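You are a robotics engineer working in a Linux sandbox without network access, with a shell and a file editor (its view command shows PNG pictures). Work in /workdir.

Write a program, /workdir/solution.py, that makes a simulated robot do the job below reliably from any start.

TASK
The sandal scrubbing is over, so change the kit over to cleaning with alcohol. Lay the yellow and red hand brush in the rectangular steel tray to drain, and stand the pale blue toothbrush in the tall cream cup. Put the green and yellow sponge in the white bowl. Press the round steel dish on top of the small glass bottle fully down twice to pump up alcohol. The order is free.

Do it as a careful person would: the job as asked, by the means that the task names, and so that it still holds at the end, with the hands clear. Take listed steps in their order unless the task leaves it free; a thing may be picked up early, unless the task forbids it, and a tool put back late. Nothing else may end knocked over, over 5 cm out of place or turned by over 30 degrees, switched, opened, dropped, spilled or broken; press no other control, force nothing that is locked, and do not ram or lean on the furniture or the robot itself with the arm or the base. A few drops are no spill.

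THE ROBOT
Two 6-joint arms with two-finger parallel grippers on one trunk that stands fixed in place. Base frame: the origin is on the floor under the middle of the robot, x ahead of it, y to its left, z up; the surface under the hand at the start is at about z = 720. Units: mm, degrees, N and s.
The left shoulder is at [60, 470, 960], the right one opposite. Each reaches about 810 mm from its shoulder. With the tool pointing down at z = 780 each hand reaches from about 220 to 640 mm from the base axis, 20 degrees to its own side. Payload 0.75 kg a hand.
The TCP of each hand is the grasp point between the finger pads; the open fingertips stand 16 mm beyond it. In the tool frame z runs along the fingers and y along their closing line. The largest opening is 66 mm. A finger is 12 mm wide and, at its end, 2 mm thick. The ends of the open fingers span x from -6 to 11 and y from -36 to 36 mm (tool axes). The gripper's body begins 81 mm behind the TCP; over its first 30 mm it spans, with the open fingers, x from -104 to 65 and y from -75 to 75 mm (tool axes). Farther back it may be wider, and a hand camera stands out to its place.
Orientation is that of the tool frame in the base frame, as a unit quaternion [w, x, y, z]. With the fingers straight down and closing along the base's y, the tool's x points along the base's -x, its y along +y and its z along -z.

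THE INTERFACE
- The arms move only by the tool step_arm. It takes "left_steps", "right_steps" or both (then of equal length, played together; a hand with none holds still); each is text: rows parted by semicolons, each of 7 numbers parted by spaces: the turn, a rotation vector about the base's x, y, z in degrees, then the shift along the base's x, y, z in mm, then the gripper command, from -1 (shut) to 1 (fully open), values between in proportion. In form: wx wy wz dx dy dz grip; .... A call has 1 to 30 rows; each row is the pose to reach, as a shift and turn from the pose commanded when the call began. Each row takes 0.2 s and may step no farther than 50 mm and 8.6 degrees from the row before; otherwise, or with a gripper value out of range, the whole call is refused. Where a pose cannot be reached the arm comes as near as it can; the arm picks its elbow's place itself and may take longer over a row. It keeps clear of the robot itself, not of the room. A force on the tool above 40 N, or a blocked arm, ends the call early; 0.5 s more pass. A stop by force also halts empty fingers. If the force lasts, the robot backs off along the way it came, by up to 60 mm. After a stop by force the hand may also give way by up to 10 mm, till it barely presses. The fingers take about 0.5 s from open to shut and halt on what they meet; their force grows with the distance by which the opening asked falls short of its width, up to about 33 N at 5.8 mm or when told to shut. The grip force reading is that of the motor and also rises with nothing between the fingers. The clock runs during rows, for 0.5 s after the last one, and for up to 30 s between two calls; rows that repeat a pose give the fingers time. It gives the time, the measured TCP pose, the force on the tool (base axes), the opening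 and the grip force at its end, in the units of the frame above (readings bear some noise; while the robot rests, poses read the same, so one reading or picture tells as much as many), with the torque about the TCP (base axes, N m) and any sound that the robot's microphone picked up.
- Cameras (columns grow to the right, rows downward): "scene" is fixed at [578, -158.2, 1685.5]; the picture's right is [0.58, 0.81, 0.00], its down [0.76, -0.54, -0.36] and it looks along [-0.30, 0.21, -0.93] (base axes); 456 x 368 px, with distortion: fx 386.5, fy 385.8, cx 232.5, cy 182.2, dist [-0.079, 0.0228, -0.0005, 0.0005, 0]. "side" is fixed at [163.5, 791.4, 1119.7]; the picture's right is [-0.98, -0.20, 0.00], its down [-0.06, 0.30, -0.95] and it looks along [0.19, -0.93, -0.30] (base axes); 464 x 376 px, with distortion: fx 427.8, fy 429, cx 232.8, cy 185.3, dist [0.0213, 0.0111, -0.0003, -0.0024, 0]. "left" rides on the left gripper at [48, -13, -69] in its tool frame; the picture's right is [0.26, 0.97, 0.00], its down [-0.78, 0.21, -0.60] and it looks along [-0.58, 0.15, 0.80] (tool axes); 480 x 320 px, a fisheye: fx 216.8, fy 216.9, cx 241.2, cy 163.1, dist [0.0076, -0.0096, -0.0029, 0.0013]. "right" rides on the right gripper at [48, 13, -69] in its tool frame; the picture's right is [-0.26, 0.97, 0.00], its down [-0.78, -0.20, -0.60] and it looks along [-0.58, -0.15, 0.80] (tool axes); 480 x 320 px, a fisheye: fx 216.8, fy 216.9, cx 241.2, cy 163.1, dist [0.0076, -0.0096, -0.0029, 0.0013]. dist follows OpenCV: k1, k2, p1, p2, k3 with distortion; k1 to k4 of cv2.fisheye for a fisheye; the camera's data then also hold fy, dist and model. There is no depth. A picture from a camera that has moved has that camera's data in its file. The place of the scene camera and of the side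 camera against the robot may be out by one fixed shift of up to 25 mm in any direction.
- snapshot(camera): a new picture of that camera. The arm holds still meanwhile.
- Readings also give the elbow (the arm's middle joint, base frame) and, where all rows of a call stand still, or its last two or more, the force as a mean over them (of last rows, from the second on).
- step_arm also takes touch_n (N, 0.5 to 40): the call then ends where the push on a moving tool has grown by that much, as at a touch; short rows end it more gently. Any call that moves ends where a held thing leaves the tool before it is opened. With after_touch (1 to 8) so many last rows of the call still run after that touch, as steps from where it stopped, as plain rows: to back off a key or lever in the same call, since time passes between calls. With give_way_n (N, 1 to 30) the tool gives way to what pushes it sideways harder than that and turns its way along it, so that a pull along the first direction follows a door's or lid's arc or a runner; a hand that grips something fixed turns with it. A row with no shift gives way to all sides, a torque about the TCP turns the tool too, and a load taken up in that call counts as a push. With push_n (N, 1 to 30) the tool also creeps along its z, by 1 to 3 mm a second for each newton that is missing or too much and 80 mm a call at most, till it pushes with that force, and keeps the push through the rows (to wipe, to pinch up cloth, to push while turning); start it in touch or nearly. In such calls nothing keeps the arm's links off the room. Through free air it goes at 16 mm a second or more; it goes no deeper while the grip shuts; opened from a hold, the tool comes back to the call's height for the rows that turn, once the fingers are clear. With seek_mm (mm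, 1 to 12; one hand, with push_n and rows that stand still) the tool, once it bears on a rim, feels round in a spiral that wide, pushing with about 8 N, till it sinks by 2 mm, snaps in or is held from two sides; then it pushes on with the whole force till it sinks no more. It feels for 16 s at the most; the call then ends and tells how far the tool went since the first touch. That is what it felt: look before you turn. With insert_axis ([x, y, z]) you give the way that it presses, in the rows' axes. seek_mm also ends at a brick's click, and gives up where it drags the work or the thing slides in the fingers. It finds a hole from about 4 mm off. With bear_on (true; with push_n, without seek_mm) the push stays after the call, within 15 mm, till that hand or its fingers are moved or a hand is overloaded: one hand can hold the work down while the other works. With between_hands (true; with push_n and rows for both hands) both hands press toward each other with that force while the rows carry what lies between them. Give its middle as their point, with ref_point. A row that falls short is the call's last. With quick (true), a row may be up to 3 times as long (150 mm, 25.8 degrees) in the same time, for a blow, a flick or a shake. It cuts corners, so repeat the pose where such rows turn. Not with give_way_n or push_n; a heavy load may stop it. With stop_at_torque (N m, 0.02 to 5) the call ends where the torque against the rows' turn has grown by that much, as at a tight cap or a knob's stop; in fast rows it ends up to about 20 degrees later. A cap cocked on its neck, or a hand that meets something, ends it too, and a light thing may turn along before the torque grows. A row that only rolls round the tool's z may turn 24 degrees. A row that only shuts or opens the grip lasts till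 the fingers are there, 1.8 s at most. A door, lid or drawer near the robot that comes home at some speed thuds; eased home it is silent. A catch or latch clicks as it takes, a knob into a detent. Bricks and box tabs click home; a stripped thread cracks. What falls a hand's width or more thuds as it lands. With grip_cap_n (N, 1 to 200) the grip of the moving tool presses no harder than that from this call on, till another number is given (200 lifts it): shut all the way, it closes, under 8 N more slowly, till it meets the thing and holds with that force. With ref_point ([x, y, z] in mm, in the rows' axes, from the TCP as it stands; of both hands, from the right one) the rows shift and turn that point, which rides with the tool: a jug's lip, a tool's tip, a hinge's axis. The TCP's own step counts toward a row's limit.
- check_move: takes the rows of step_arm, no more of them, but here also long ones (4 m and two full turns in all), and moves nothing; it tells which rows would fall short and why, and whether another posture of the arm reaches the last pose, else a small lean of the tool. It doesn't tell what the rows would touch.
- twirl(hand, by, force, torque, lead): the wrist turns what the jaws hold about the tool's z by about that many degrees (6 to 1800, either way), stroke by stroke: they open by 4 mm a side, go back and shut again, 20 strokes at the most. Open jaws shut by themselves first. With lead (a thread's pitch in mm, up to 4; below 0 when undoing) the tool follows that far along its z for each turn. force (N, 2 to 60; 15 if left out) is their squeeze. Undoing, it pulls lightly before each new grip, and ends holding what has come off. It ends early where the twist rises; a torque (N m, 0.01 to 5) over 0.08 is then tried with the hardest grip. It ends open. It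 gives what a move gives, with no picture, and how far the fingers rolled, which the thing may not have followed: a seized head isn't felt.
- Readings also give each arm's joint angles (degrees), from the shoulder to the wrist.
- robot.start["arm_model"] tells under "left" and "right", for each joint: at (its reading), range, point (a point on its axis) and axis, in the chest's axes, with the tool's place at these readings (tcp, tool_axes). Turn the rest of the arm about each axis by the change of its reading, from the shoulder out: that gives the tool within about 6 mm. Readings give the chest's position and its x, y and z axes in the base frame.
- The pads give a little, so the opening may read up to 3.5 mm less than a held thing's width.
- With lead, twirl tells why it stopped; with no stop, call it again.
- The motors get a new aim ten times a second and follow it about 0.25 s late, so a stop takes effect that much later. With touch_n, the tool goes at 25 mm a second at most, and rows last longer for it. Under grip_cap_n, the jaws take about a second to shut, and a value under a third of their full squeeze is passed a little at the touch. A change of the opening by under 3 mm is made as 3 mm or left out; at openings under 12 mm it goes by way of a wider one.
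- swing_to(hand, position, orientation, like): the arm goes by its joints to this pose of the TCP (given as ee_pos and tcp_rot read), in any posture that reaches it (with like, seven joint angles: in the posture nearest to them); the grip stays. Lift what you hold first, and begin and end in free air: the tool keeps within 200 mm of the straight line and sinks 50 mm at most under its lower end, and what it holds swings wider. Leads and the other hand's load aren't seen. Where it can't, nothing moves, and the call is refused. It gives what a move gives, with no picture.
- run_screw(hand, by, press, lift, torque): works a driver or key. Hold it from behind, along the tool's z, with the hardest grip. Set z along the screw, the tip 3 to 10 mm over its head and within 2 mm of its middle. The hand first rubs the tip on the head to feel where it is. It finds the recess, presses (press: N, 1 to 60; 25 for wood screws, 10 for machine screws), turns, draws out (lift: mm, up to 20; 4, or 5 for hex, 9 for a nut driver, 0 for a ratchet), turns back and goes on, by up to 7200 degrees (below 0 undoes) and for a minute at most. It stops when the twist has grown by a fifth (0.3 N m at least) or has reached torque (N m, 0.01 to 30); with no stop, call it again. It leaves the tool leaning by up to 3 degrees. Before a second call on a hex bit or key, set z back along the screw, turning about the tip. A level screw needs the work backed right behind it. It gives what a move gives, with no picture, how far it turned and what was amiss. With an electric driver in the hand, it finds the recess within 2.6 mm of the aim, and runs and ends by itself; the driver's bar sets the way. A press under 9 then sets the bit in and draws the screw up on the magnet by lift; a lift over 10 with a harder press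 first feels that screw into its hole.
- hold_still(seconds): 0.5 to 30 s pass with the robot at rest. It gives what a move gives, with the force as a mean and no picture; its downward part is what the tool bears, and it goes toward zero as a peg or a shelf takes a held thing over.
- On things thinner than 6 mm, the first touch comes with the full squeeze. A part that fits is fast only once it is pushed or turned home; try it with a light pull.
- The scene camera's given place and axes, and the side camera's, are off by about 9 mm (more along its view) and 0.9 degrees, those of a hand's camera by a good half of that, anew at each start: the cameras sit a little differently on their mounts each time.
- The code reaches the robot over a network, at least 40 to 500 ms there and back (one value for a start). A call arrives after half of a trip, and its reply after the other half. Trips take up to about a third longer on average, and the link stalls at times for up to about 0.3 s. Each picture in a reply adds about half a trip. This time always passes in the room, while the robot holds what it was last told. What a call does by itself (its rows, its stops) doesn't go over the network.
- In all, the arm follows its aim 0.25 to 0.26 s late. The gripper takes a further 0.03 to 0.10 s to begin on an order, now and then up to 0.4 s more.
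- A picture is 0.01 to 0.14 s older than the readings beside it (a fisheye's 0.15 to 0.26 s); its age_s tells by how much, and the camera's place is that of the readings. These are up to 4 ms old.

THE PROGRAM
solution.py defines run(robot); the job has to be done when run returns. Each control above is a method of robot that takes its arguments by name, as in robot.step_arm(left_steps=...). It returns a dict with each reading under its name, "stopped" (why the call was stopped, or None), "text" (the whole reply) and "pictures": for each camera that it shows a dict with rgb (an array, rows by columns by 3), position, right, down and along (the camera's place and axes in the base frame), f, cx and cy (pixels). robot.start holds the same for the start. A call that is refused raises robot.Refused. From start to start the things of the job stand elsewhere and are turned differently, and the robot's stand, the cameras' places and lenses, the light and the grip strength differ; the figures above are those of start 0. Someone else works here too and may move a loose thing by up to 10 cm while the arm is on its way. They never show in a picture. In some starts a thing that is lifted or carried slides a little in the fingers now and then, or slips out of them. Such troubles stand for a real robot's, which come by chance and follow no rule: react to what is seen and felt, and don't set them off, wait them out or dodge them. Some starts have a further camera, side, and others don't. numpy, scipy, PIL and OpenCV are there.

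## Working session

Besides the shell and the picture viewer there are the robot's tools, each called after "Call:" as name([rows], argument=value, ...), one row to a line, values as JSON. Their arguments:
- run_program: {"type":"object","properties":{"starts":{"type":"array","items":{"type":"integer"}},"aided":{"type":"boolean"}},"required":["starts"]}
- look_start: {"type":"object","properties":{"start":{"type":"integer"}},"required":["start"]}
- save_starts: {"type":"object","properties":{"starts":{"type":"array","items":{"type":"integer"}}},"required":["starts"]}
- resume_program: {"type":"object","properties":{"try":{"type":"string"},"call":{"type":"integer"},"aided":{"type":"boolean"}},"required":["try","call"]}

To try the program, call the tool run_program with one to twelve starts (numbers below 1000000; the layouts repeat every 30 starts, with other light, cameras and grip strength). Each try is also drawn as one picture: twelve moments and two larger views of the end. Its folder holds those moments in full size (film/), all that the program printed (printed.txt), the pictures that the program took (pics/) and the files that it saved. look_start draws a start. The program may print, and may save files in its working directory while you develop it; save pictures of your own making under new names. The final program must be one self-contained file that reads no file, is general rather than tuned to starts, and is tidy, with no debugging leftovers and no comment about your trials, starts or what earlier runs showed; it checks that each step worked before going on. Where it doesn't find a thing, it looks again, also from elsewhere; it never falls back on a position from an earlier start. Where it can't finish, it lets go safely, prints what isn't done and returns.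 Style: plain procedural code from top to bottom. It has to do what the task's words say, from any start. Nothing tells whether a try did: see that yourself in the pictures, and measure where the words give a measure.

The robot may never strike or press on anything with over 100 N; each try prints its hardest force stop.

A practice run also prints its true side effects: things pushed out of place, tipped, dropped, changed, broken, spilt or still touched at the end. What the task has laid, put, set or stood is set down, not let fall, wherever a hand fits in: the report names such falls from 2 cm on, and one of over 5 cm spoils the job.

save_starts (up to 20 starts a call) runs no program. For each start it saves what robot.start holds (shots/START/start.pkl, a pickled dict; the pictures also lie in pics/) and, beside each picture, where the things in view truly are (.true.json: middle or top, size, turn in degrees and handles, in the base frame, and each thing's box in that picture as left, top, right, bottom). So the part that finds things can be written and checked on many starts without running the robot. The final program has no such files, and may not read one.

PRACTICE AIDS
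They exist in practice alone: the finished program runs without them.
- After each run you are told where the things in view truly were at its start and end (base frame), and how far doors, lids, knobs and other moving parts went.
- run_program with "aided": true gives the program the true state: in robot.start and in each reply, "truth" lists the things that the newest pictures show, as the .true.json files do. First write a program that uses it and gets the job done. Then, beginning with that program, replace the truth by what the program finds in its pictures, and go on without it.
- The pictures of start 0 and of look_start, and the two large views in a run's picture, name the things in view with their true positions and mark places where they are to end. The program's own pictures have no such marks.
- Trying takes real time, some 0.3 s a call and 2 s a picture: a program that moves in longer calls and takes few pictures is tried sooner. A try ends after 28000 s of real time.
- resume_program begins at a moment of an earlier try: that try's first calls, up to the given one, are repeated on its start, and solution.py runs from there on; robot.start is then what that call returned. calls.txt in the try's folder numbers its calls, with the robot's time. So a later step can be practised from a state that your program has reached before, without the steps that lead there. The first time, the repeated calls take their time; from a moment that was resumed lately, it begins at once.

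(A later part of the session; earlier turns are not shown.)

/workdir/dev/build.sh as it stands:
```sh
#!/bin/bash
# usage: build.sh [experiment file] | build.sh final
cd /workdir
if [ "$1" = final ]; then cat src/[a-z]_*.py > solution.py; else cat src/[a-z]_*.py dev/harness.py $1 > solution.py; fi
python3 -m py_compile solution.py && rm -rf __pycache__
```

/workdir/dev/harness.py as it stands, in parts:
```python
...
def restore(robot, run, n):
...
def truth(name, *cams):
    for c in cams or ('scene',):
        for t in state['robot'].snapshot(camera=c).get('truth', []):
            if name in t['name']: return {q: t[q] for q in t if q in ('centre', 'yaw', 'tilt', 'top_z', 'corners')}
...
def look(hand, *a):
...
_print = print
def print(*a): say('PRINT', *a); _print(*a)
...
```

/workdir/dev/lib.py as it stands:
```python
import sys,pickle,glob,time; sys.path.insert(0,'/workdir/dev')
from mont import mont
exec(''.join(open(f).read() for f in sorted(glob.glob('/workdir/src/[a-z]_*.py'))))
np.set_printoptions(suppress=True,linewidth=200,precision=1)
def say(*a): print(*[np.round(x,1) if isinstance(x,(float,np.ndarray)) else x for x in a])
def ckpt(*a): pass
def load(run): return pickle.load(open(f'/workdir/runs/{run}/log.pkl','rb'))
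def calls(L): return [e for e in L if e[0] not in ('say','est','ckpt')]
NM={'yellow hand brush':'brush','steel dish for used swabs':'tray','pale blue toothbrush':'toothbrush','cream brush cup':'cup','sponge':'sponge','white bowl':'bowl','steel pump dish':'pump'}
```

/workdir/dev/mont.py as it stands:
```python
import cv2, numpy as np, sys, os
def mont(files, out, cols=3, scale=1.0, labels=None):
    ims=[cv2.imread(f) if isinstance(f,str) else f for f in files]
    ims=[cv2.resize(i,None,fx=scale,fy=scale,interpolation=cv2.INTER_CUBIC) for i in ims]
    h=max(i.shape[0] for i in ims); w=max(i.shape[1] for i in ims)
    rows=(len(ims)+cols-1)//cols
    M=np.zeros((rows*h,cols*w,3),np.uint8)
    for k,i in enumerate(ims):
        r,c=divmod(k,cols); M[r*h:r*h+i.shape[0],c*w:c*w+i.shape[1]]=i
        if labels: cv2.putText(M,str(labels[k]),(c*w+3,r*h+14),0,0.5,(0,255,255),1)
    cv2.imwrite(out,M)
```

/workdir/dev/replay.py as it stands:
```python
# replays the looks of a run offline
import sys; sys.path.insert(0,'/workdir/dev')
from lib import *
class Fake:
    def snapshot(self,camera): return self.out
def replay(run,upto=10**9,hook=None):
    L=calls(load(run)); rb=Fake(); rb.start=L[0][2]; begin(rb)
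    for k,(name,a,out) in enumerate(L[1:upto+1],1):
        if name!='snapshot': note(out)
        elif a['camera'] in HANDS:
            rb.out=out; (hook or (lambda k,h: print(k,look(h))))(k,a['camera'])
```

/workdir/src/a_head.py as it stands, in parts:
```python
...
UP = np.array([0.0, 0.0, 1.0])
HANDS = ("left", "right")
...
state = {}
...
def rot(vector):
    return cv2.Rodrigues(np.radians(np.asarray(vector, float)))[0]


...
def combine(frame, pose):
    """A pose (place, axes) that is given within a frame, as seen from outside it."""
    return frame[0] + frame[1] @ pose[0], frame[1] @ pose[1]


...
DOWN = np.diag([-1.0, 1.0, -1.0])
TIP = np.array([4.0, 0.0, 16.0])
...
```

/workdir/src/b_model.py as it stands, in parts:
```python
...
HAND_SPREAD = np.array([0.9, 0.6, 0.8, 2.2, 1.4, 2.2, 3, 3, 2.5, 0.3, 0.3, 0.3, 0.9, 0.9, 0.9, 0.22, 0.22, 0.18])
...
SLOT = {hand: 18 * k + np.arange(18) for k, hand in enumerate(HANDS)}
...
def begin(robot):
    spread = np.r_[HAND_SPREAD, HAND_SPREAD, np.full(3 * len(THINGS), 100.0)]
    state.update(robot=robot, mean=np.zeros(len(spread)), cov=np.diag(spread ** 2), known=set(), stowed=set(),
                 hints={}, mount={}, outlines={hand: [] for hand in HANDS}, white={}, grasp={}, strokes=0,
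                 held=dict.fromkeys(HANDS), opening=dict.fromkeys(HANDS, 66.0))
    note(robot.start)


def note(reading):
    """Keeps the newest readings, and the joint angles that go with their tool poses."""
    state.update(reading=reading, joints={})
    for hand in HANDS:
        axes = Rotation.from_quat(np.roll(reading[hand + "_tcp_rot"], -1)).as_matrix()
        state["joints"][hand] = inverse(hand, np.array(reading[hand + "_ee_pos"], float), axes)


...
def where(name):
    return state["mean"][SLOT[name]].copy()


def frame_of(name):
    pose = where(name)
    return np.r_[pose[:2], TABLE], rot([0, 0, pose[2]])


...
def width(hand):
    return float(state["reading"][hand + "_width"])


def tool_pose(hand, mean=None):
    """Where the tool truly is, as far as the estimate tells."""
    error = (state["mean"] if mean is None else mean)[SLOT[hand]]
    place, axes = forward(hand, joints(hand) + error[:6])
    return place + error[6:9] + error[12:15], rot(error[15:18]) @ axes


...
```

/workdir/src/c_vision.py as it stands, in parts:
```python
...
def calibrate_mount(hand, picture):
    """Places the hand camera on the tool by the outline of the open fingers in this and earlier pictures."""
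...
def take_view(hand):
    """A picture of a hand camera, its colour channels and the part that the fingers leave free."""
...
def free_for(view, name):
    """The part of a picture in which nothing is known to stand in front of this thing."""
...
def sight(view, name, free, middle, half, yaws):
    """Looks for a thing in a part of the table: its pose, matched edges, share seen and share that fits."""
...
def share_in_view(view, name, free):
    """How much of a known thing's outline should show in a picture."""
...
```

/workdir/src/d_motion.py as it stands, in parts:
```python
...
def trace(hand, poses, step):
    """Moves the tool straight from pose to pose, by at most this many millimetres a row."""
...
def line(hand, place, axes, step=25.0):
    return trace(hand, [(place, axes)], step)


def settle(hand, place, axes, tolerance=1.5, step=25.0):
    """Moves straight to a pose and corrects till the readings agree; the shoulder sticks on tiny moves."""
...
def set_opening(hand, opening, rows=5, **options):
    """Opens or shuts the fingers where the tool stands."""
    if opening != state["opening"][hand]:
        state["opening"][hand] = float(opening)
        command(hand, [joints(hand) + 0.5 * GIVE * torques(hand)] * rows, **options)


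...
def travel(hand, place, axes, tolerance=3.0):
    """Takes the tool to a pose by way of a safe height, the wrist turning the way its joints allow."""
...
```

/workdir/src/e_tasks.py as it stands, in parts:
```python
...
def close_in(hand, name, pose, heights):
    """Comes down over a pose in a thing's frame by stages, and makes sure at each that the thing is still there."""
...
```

View /workdir/view/a.png

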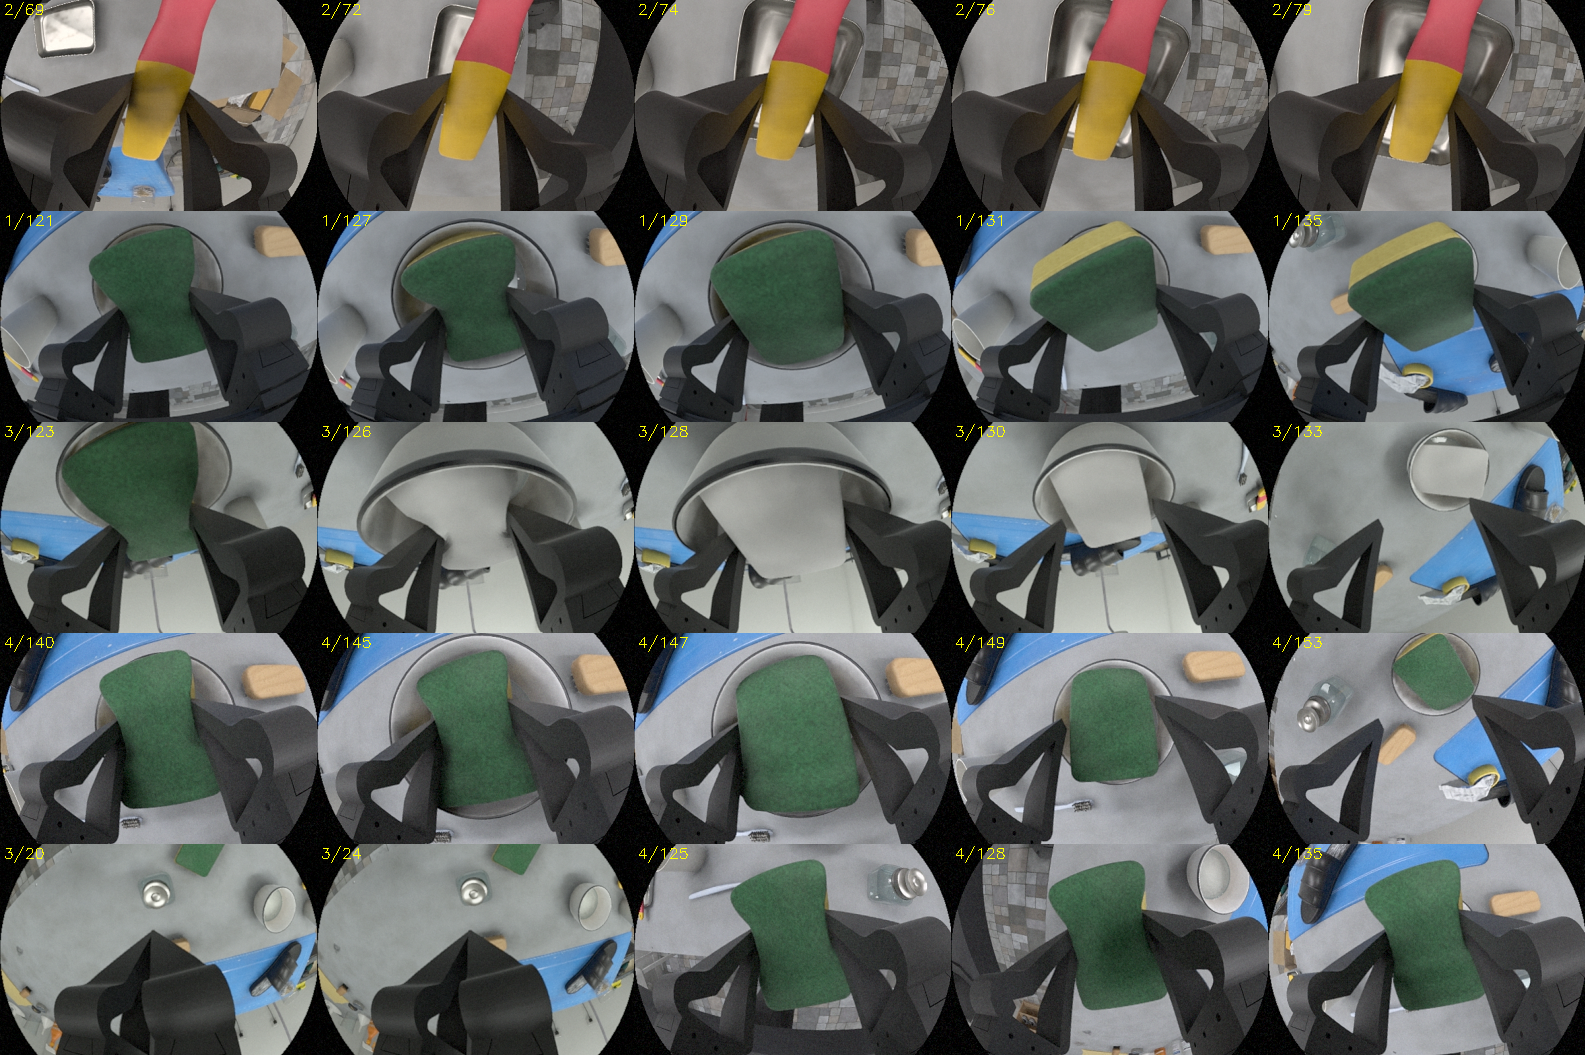

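```bash
cd /workdir && cat > dev/dbg.py <<'E'
import sys; sys.path.insert(0,'/workdir/dev')
from replay import *
import copy
def states(run):
    """yields (call, hand, est after) with the state set as just before that look"""
    LL=load(run); rb=Fake(); rb.start=LL[0][2]; begin(rb); k=0
    for i,e in enumerate(LL):
        if e[0] in('start','say','ckpt'): continue
        if e[0]=='est':
            if e[1] in HANDS:
                for q in ('held','grasp','stowed'):
                    if q in e[2]: state[q]=copy.deepcopy(e[2][q])
                yield k,e[1],e[2],rb.out
                state.update({q:copy.deepcopy(v) for q,v in e[2].items() if q in('mean','cov','known')})
            continue
        k+=1
        if e[0]=='snapshot':
            rb.out=e[2]
            h=e[1]['camera']
            if h in HANDS and len(state['outlines'][h])<4 and width(h)>64: calibrate_mount(h,e[2]['pictures'][h])
        else: note(e[2])
def draw(view,name,free,found):
    im=(255*(view['picture']['rgb'][...,::-1]/255.)**.7).astype(np.uint8); im[free==0]//=2
    im=cv2.resize(im,None,fx=3,fy=3,interpolation=cv2.INTER_CUBIC)
    if found:
        px,nm,shown,seen,fits=found[1]
        for p,a,b,c in zip(px,shown,seen,fits):
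            if b: cv2.circle(im,tuple((p*3+1).astype(int).tolist()),2,(0,255,0) if c else (0,0,255),-1)
    return im
E
cat > /tmp/t.py <<'E'
import sys; sys.path.insert(0,'/workdir/dev')
from dbg import *
ims=[]
for run,name,ks in (('009_start2','tray',(69,72,74,79)),('009_start3','pump',(20,24))):
    for k,h,e,out in states(run):
        if k in ks:
            state['cov']=np.diag(np.r_[HAND_SPREAD*.4,HAND_SPREAD*.4,np.full(21,2.)]**2)
            v=take_view(h); free=free_for(v,name); s=sight(v,name,free,where(name)[:2],(16,16),where(name)[2]+np.arange(-9,10,3))
            print(k,share_in_view(v,name,free),s[0]-where(name),s[2],s[3]); im=draw(v,name,free,s)
            ims.append(im[:600,150:1050] if name=='tray' else cv2.resize(im[120:320,550:850],None,fx=3,fy=3))
mont(ims,'view/a.png',3,0.6)
E
python3 /tmp/t.py
```

```text
69 0.8559322033898306 [ 0.2 -1.1 -0. ] 0.864406779661017 0.6274509803921569
72 0.224 [ 0.  -0.3  0.1] 0.224 0.7142857142857143
74 0.336 [ 0.5 -0.5 -0.8] 0.32 0.55
79 0.328 [ 0.3 -0.5 -0.2] 0.344 0.5348837209302325
20 1.0 [ 0.4 -2.3 -7. ] 1.0 0.6103896103896104
24 1.0 [ 2.  -0.6 -9. ] 1.0 0.5714285714285714
```

View /workdir/view/a.png

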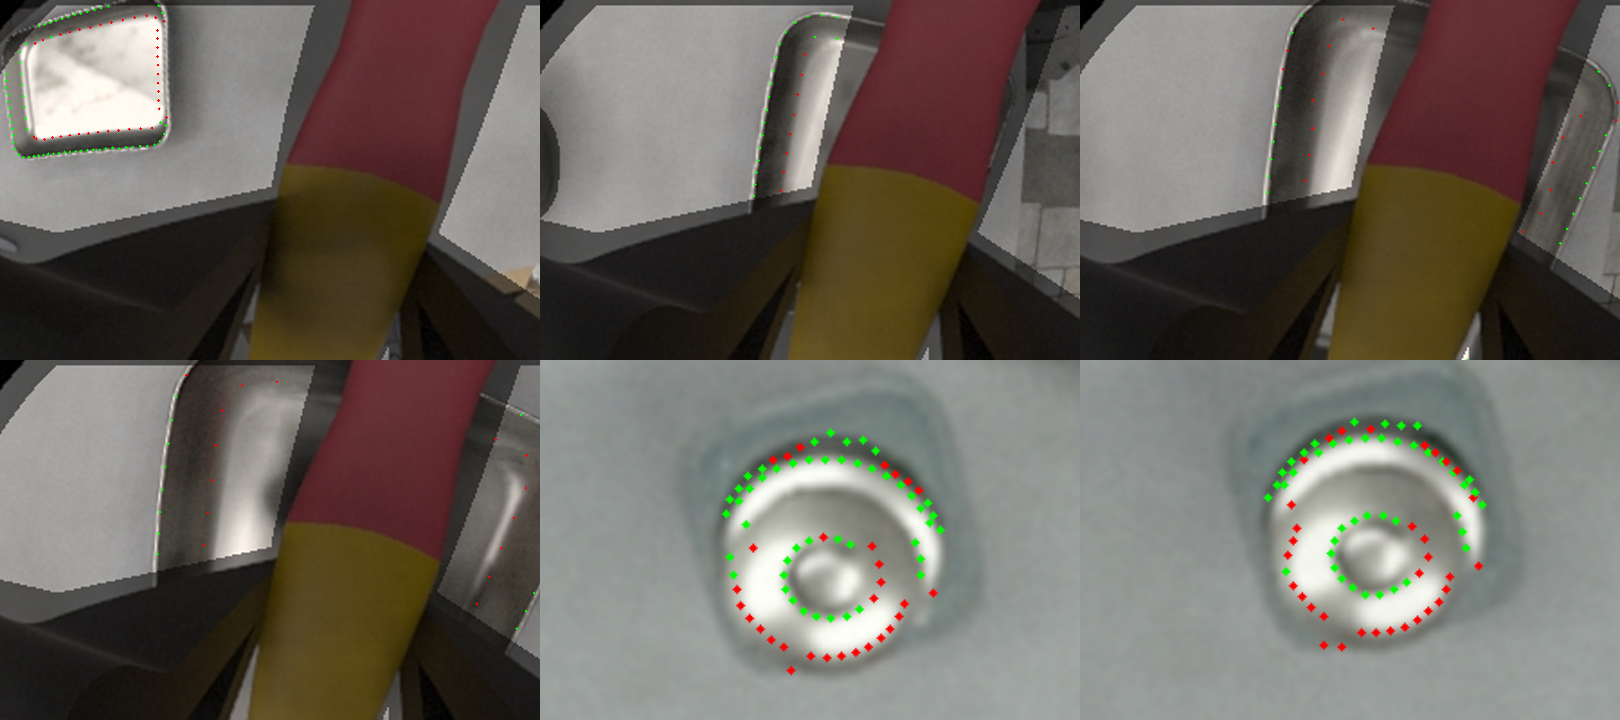

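```bash
cd /workdir && cat > dev/exp6.py <<'E'
def experiment(robot):
    restore(robot, '009_start1', 117); h = 'right'
    A0 = tool_pose(h)[1]; yaw = np.degrees(np.arctan2(A0[1, 0], A0[0, 0])) + 180
    F = (frame_of('bowl')[0] * [1, 1, 0], rot([0, 0, yaw]))
    def pose(x, y, z, pitch=0, roll=0, side=0):
        axes = rot([0, pitch, 0]) @ rot([-side * roll, 0, 0]) @ DOWN
        return combine(F, (np.array([x, y, z]) - axes @ (TIP + [0, 33 * side, 0]), axes))
    def tell(tag):
        t = truth('sponge', h); b = truth('bowl', h)
        _print(tag, t['centre'], t['top_z'], b and b['centre'], width(h), np.round(((tool_pose(h)[0] + tool_pose(h)[1] @ TIP - F[0]) @ F[1]), 0))
    settle(h, *pose(0, 0, 800), 1.5)
    trace(h, [pose(0, 0, 775), pose(7, 0, 768), pose(-7, 0, 760), pose(0, 7, 753), pose(0, -7, 746), pose(0, 0, 738)], 3); tell('deep')
    line(h, *pose(0, 0, 749), 3); tell('up')
    state['held'][h] = None; set_opening(h, 66, grip_cap_n=200); tell('open')
    trace(h, [pose(0, 28, 749, 0, 0, 1), pose(0, 28, 749, 0, 20, 1)], 2.5); tell('rolled')
    trace(h, [pose(0, 36, 749, 0, 20, 1), pose(0, 30, 800, 0, 20, 1)], 3); tell('lifted')
    line(h, *pose(0, 0, 830), 10); tell('clear')
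    set_opening(h, 10); line(h, *pose(0, 0, 752), 5); tell('poke')
    line(h, *pose(0, 0, 830), 10); tell('end')
E
dev/build.sh dev/exp6.py
```

```text
(no output)
```

Call:
resume_program(try="009_start1", call=117, aided=true)

```text
start 1: the program ran to its end; ended at 226 s after 28 calls; force stops 0; side effects: none; picture: runs/012_start1/film.png
truly, at the start (base frame, mm): yellow hand brush middle [331.0, 124.0, 732.0], turned -32.0 degrees; steel dish for used swabs middle [410.0, 310.0, 729.0], turned -144.0 degrees; pale blue toothbrush middle [323.0, -26.0, 727.0], turned -27.0 degrees; cream brush cup middle [505.0, 16.0, 768.0], turned 51.0 degrees; sponge middle [302.0, -220.0, 736.0]; white bowl middle [498.0, -184.0, 750.0], turned 93.0 degrees; steel pump dish middle [380.0, -340.0, 815.0], slid to -0.0 (shut 0.0, open 6.0); steel pump collar middle [380.0, -340.0, 768.0], turned -90.0 degrees; glass pump bottle middle [380.0, -340.0, 760.0], turned -90.0 degrees
truly, at the end (base frame, mm): yellow hand brush middle [393.0, 297.0, 738.0], turned 36.0 degrees; steel dish for used swabs middle [410.0, 310.0, 729.0], turned -144.0 degrees; pale blue toothbrush middle [323.0, -26.0, 727.0], turned -27.0 degrees; cream brush cup middle [505.0, 16.0, 768.0], turned 51.0 degrees; sponge middle [492.0, -188.0, 766.0]; white bowl middle [496.0, -188.0, 750.0], turned 92.0 degrees; steel pump dish middle [380.0, -340.0, 815.0], slid to -0.0 (shut 0.0, open 6.0); nail brush middle [520.0, -350.0, 737.0], turned -90.0 degrees; steel pump collar middle [380.0, -340.0, 768.0], turned -90.0 degrees; glass pump bottle middle [380.0, -340.0, 760.0], turned -90.0 degrees; black right sandal middle [716.0, 10.0, 760.0], turned 136.0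 degrees; yellow tape roll middle [780.0, -298.0, 735.0], turned -50.0 degrees; white wipe middle [775.0, -341.0, 750.0], its own corners [[770.0, -263.0, 747.0], [708.0, -405.0, 721.0], [822.0, -429.0, 720.0], [794.0, -269.0, 744.0]], 58% lying open
truly, parts that move: steel pump dish slides from 0 (shut) to 6 (open) mm: -0 at the start, -0 to 6 on the way, -0 at the end; right box flap turns from -25 (shut) to 165 (open) degrees: -0.3 at the start, -0.3 to -0.3 on the way, -0.3 at the end
deep [499.0, -183.0, 750.0] 773.0 [499.0, -184.0, 750.0] 45.1 [ -1.  -1. 739.]
up [499.0, -183.0, 756.0] 775.0 [499.0, -184.0, 750.0] 44.9 [ -1.  -1. 753.]
open [499.0, -183.0, 760.0] 778.0 [499.0, -184.0, 750.0] 66.0 [ -2.  -2. 754.]
rolled [498.0, -183.0, 763.0] 784.0 [498.0, -185.0, 752.0] 65.8 [ -3.  -5. 766.]
lifted [497.0, -182.0, 789.0] 829.0 [496.0, -188.0, 750.0] 66.0 [ -2.  -2. 810.]
clear [495.0, -186.0, 783.0] 828.0 [496.0, -188.0, 750.0] 65.8 [ -1.  -1. 832.]
poke [489.0, -189.0, 755.0] 795.0 [496.0, -188.0, 750.0] 9.5 [ -0.  -0. 758.]
end [492.0, -188.0, 766.0] 808.0 [496.0, -188.0, 750.0] 9.7 [ -3.  -3. 836.]
```

```bash
cd /workdir; python3 - <<'E'
import pickle,cv2,numpy as np,sys; sys.path.insert(0,'dev')
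from mont import mont
L=[e for e in pickle.load(open('runs/012_start1/log.pkl','rb')) if e[0]=='snapshot'][::2]
mont([(255*(e[2]['pictures']['right']['rgb'][...,::-1]/255.)**.7).astype(np.uint8) for e in L],'view/a.png',4,0.8,'deep up open rolled lifted clear poke end'.split())
for e in L: print([t['corners'] for t in e[2]['truth'] if t['name']=='sponge'])
E
```

```text
[[[537.0, -213.0, 756.0], [537.0, -154.0, 757.0], [461.0, -153.0, 761.0], [460.0, -212.0, 756.0]]]
[[[538.0, -214.0, 768.0], [538.0, -154.0, 769.0], [459.0, -153.0, 772.0], [458.0, -213.0, 769.0]]]
[[[538.0, -214.0, 768.0], [540.0, -155.0, 771.0], [458.0, -154.0, 774.0], [458.0, -213.0, 770.0]]]
[[[539.0, -214.0, 770.0], [539.0, -157.0, 776.0], [457.0, -157.0, 779.0], [457.0, -215.0, 771.0]]]
[[[538.0, -159.0, 776.0], [458.0, -146.0, 807.0], [453.0, -211.0, 807.0], [534.0, -219.0, 772.0]]]
[[[536.0, -160.0, 757.0], [448.0, -157.0, 786.0], [453.0, -212.0, 809.0], [528.0, -225.0, 762.0]]]
[[[530.0, -218.0, 747.0], [528.0, -158.0, 746.0], [453.0, -161.0, 781.0], [453.0, -216.0, 783.0]]]
[[[533.0, -218.0, 747.0], [533.0, -158.0, 746.0], [450.0, -159.0, 785.0], [451.0, -218.0, 786.0]]]
```

View /workdir/view/a.png

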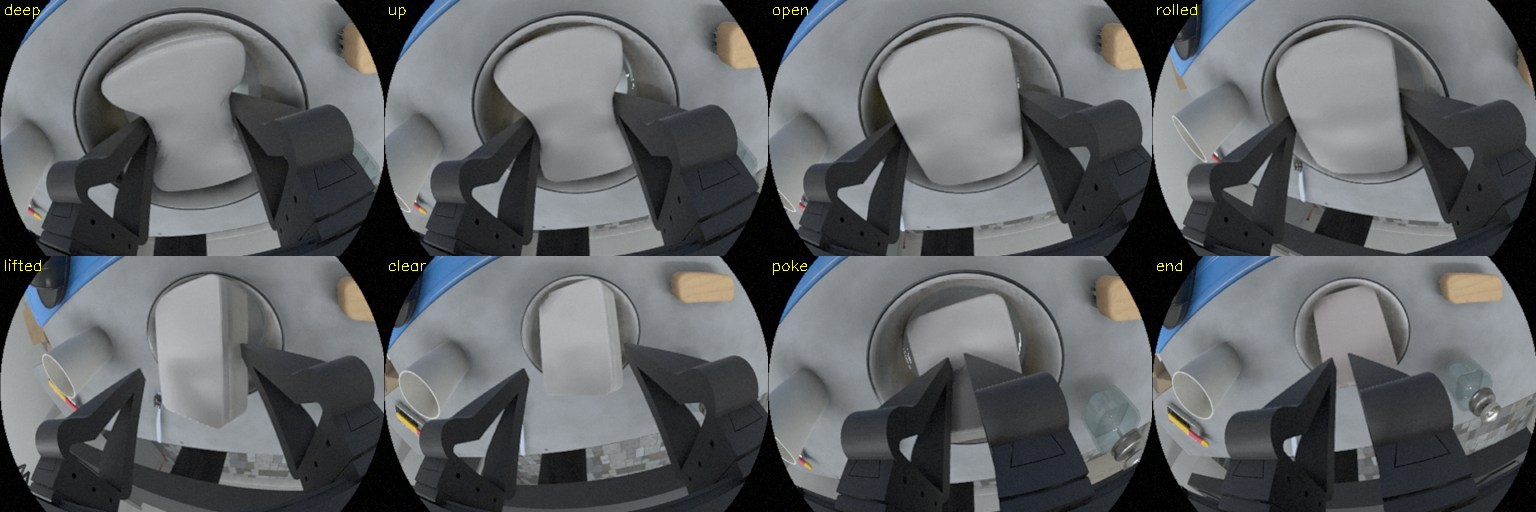

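```bash
cd /workdir && cat > dev/exp7.py <<'E'
def experiment(robot):
    begin(robot); h = 'right'
    for y in (-70, -200):
        travel(h, np.array([320., y, 1000]), DOWN, 25); look(h)
    if where('sponge')[2] > 90: state['mean'][SLOT['sponge'][2]] -= 180
    s0 = [t for t in robot.start['truth'] if t['name'] == 'sponge'][0]['centre'][1]
    #        x, y, z, yaw, roll, opening
    V = {-220: [(0, 0, 18, 0, 0, 44), (0, 0, 12, 0, 0, 44), (0, 0, 14, 90, 0, 60)],
         -170: [(0, 18, 16, 0, 0, 42), (0, 18, 11, 0, 0, 42), (0, 12, 13, 0, 0, 52)],
         -107: [(33, 18, 10, 45, 0, 64), (31, 16, 10, 45, 0, 66), (36, 12, 10, 30, 0, 66)]}[int(s0)]
    for x, y, z, yaw, roll, opening in V:
        set_opening(h, opening, grip_cap_n=200)
        axes = rot([0, 0, yaw]) @ DOWN; g = (np.array([x, y, z]) - axes @ TIP, axes)
        try: close_in(h, 'sponge', g, (100, 45))
        except Trouble: _print('lost'); return
        p, A = combine(frame_of('sponge'), g)
        settle(h, p + UP * (38 - z), A, 1); line(h, p, A, 3); settle(h, p, A, 2); t0 = truth('sponge', h); zz = tool_pose(h)[0][2] - p[2]
        set_opening(h, 0, 8, grip_cap_n=15); t1 = truth('sponge', h); w = width(h)
        line(h, p + UP * 40, A, 5); t2 = truth('sponge', h); w2 = width(h)
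        _print((x, y, z, yaw, opening), round(zz, 1), t0['centre'], t1['centre'], w, t2['centre'], t2['top_z'], w2)
        line(h, p + UP * 12, A, 5); set_opening(h, opening, grip_cap_n=200); line(h, p + UP * 90, A, 10); state['known'].add('sponge'); look(h); look(h)
E
dev/build.sh dev/exp7.py
```

```text
(no output)
```

Call:
run_program(starts=[1,2,4], aided=true)

```text
start 1: the program ran to its end; ended at 127 s after 84 calls; force stops 0; side effects: none; picture: runs/013_start1/film.png
truly, at the start (base frame, mm): yellow hand brush middle [331.0, 124.0, 732.0], turned -32.0 degrees; steel dish for used swabs middle [410.0, 310.0, 729.0], turned -144.0 degrees; pale blue toothbrush middle [323.0, -26.0, 727.0], turned -27.0 degrees; cream brush cup middle [505.0, 16.0, 768.0], turned 51.0 degrees; sponge middle [302.0, -220.0, 736.0]; white bowl middle [498.0, -184.0, 750.0], turned 93.0 degrees; steel pump dish middle [380.0, -340.0, 815.0], slid to -0.0 (shut 0.0, open 6.0); steel pump collar middle [380.0, -340.0, 768.0], turned -90.0 degrees; glass pump bottle middle [380.0, -340.0, 760.0], turned -90.0 degrees
truly, at the end (base frame, mm): yellow hand brush middle [331.0, 124.0, 732.0], turned -32.0 degrees; steel dish for used swabs middle [410.0, 310.0, 729.0], turned -144.0 degrees; pale blue toothbrush middle [323.0, -26.0, 727.0], turned -27.0 degrees; cream brush cup middle [505.0, 16.0, 768.0], turned 51.0 degrees; sponge middle [298.0, -246.0, 736.0]; white bowl middle [498.0, -184.0, 750.0], turned 93.0 degrees; steel pump dish middle [380.0, -340.0, 815.0], slid to -0.0 (shut 0.0, open 6.0); steel pump collar middle [380.0, -340.0, 768.0], turned -90.0 degrees; glass pump bottle middle [380.0, -340.0, 760.0], turned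 -90.0 degrees; nail brush middle [520.0, -350.0, 737.0], turned -90.0 degrees
truly, parts that move: steel pump dish slides from 0 (shut) to 6 (open) mm: -0 at the start, -0 to -0 on the way, -0 at the end
(0, 0, 18, 0, 44) 3.9 [302.0, -219.0, 735.0] [303.0, -219.0, 736.0] 15.0 [302.0, -220.0, 736.0] 752.0 0.0
(0, 0, 12, 0, 44) 5.0 [303.0, -218.0, 735.0] [303.0, -219.0, 736.0] 11.0 [300.0, -229.0, 755.0] 773.0 0.0
(0, 0, 14, 90, 60) 5.9 [293.0, -244.0, 735.0] [294.0, -243.0, 735.0] 32.1 [294.0, -244.0, 736.0] 752.0 0.0

start 2: the program ran to its end; ended at 118 s after 79 calls; force stops 0; side effects: none; picture: runs/013_start2/film.png
truly, at the start (base frame, mm): yellow hand brush middle [340.0, 130.0, 732.0], turned 0.0 degrees; steel dish for used swabs middle [310.0, 242.0, 729.0], turned 71.0 degrees; pale blue toothbrush middle [339.0, 26.0, 727.0], turned -127.0 degrees; cream brush cup middle [506.0, 192.0, 768.0], turned 55.0 degrees; sponge middle [351.0, -170.0, 736.0]; white bowl middle [478.0, -127.0, 750.0], turned 84.0 degrees; steel pump dish middle [380.0, -290.0, 815.0], slid to -0.0 (shut 0.0, open 6.0); steel pump collar middle [380.0, -290.0, 768.0], turned -90.0 degrees; glass pump bottle middle [380.0, -290.0, 760.0], turned -90.0 degrees; nail brush middle [520.0, -300.0, 737.0], turned -90.0 degrees
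truly, at the end (base frame, mm): yellow hand brush middle [340.0, 130.0, 732.0], turned 0.0 degrees; steel dish for used swabs middle [310.0, 242.0, 729.0], turned 71.0 degrees; pale blue toothbrush middle [339.0, 26.0, 727.0], turned -127.0 degrees; cream brush cup middle [506.0, 192.0, 768.0], turned 55.0 degrees; sponge middle [335.0, -242.0, 736.0]; white bowl middle [478.0, -127.0, 750.0], turned 84.0 degrees; steel pump dish middle [384.0, -301.0, 815.0], slid to -0.0 (shut 0.0, open 6.0); steel pump collar middle [384.0, -301.0, 768.0], turned -87.0 degrees; glass pump bottle middle [384.0, -301.0, 760.0], turned -87.0 degrees; nail brush middle [520.0, -300.0, 737.0], turned -90.0 degrees; white wipe middle [775.0, -291.0, 750.0], its own corners [[769.0, -213.0, 747.0], [708.0, -355.0, 721.0], [821.0, -379.0, 720.0], [794.0, -219.0, 744.0]], 58% lying open; yellow tape roll middle [780.0, -248.0, 735.0], turned -50.0 degrees
truly, parts that move: steel pump dish slides from 0 (shut) to 6 (open) mm: -0 at the start, -0 to -0 on the way, -0 at the end
(0, 18, 16, 0, 42) 5.2 [352.0, -170.0, 736.0] [352.0, -167.0, 737.0] 6.7 [350.0, -169.0, 759.0] 785.0 2.9
(0, 18, 11, 0, 42) 6.1 [347.0, -192.0, 736.0] [348.0, -189.0, 737.0] 7.4 [346.0, -190.0, 754.0] 784.0 3.5
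(0, 12, 13, 0, 52) 5.3 [342.0, -212.0, 736.0] [342.0, -209.0, 737.0] 13.4 [338.0, -216.0, 757.0] 784.0 3.7

start 4: the program ran to its end; ended at 100 s after 64 calls; force stops 0; side effects: none; picture: runs/013_start4/film.png
truly, at the start (base frame, mm): yellow hand brush middle [305.0, 235.0, 732.0], turned 86.0 degrees; steel dish for used swabs middle [494.0, 341.0, 729.0], turned -4.0 degrees; pale blue toothbrush middle [424.0, 39.0, 727.0], turned -86.0 degrees; cream brush cup middle [502.0, 115.0, 768.0], turned 59.0 degrees; sponge middle [361.0, -107.0, 736.0]; white bowl middle [548.0, -112.0, 750.0], turned -171.0 degrees; steel pump dish middle [430.0, -240.0, 815.0], slid to -0.0 (shut 0.0, open 6.0); steel pump collar middle [430.0, -240.0, 768.0], turned -90.0 degrees; glass pump bottle middle [430.0, -240.0, 760.0], turned -90.0 degrees
truly, at the end (base frame, mm): yellow hand brush middle [305.0, 235.0, 732.0], turned 86.0 degrees; steel dish for used swabs middle [494.0, 341.0, 729.0], turned -4.0 degrees; pale blue toothbrush middle [424.0, 39.0, 727.0], turned -86.0 degrees; cream brush cup middle [502.0, 115.0, 768.0], turned 59.0 degrees; sponge middle [347.0, -117.0, 736.0]; white bowl middle [548.0, -112.0, 750.0], turned -171.0 degrees; steel pump dish middle [430.0, -240.0, 815.0], slid to -0.0 (shut 0.0, open 6.0); steel pump collar middle [430.0, -240.0, 768.0], turned -90.0 degrees; glass pump bottle middle [430.0, -240.0, 760.0], turned -90.0 degrees; nail brush middle [570.0, -250.0, 737.0], turned -90.0 degrees; black right sandal middle [766.0, 109.0, 760.0], turned 136.0 degrees
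truly, parts that move: steel pump dish slides from 0 (shut) to 6 (open) mm: -0 at the start, -0 to -0 on the way, -0 at the end
(33, 18, 10, 45, 64) 0.6 [361.0, -107.0, 736.0] [361.0, -109.0, 737.0] 31.6 [363.0, -107.0, 777.0] 801.0 16.2
(31, 16, 10, 45, 66) 1.6 [360.0, -111.0, 736.0] [361.0, -110.0, 737.0] 31.8 [362.0, -110.0, 768.0] 791.0 15.2
(36, 12, 10, 30, 66) 0.4 [362.0, -115.0, 748.0] [361.0, -117.0, 750.0] 30.6 [360.0, -118.0, 786.0] 824.0 12.8
```

```bash
cd /workdir; python3 - <<'E'
import pickle,cv2,numpy as np,sys; sys.path.insert(0,'dev')
from mont import mont
L=[e for e in pickle.load(open('runs/013_start4/log.pkl','rb')) if e[0] not in('say','est','ckpt')]
ims=[];lab=[]
for k,e in enumerate(L):
    if e[0]=='step_arm' and e[1].get('grip_cap_n')==15:
        for j in (k-1,k+1,k+3,k+7):
            if L[j][0]=='snapshot': ims.append((255*(L[j][2]['pictures']['right']['rgb'][...,::-1]/255.)**.7).astype(np.uint8)); lab.append(j); print(j,[t['corners'] for t in L[j][2]['truth'] if t['name']=='sponge'])
mont(ims,'view/a.png',4,0.7,lab)
E
```

```text
17 [[[412.0, -124.0, 723.0], [396.0, -66.0, 723.0], [310.0, -90.0, 737.0], [326.0, -148.0, 723.0]]]
19 [[[413.0, -117.0, 723.0], [393.0, -66.0, 724.0], [311.0, -92.0, 728.0], [327.0, -151.0, 751.0]]]
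21 [[[413.0, -111.0, 786.0], [394.0, -65.0, 762.0], [312.0, -90.0, 776.0], [331.0, -152.0, 787.0]]]
25 [[[412.0, -126.0, 749.0], [394.0, -69.0, 749.0], [308.0, -96.0, 749.0], [327.0, -153.0, 749.0]]]
36 [[[412.0, -126.0, 749.0], [394.0, -69.0, 749.0], [308.0, -96.0, 749.0], [327.0, -153.0, 749.0]]]
38 [[[413.0, -120.0, 727.0], [396.0, -70.0, 724.0], [313.0, -90.0, 725.0], [324.0, -150.0, 749.0]]]
40 [[[409.0, -119.0, 765.0], [396.0, -69.0, 763.0], [318.0, -84.0, 760.0], [322.0, -149.0, 770.0]]]
44 [[[409.0, -133.0, 749.0], [394.0, -75.0, 749.0], [307.0, -97.0, 749.0], [322.0, -155.0, 749.0]]]
55 [[[413.0, -130.0, 737.0], [400.0, -75.0, 749.0], [310.0, -97.0, 753.0], [323.0, -155.0, 747.0]]]
57 [[[404.0, -131.0, 720.0], [401.0, -79.0, 749.0], [312.0, -96.0, 760.0], [321.0, -156.0, 750.0]]]
59 [[[402.0, -134.0, 781.0], [398.0, -81.0, 786.0], [316.0, -93.0, 801.0], [316.0, -152.0, 784.0]]]
63 [[[391.0, -148.0, 749.0], [392.0, -88.0, 749.0], [303.0, -86.0, 749.0], [301.0, -146.0, 749.0]]]
```

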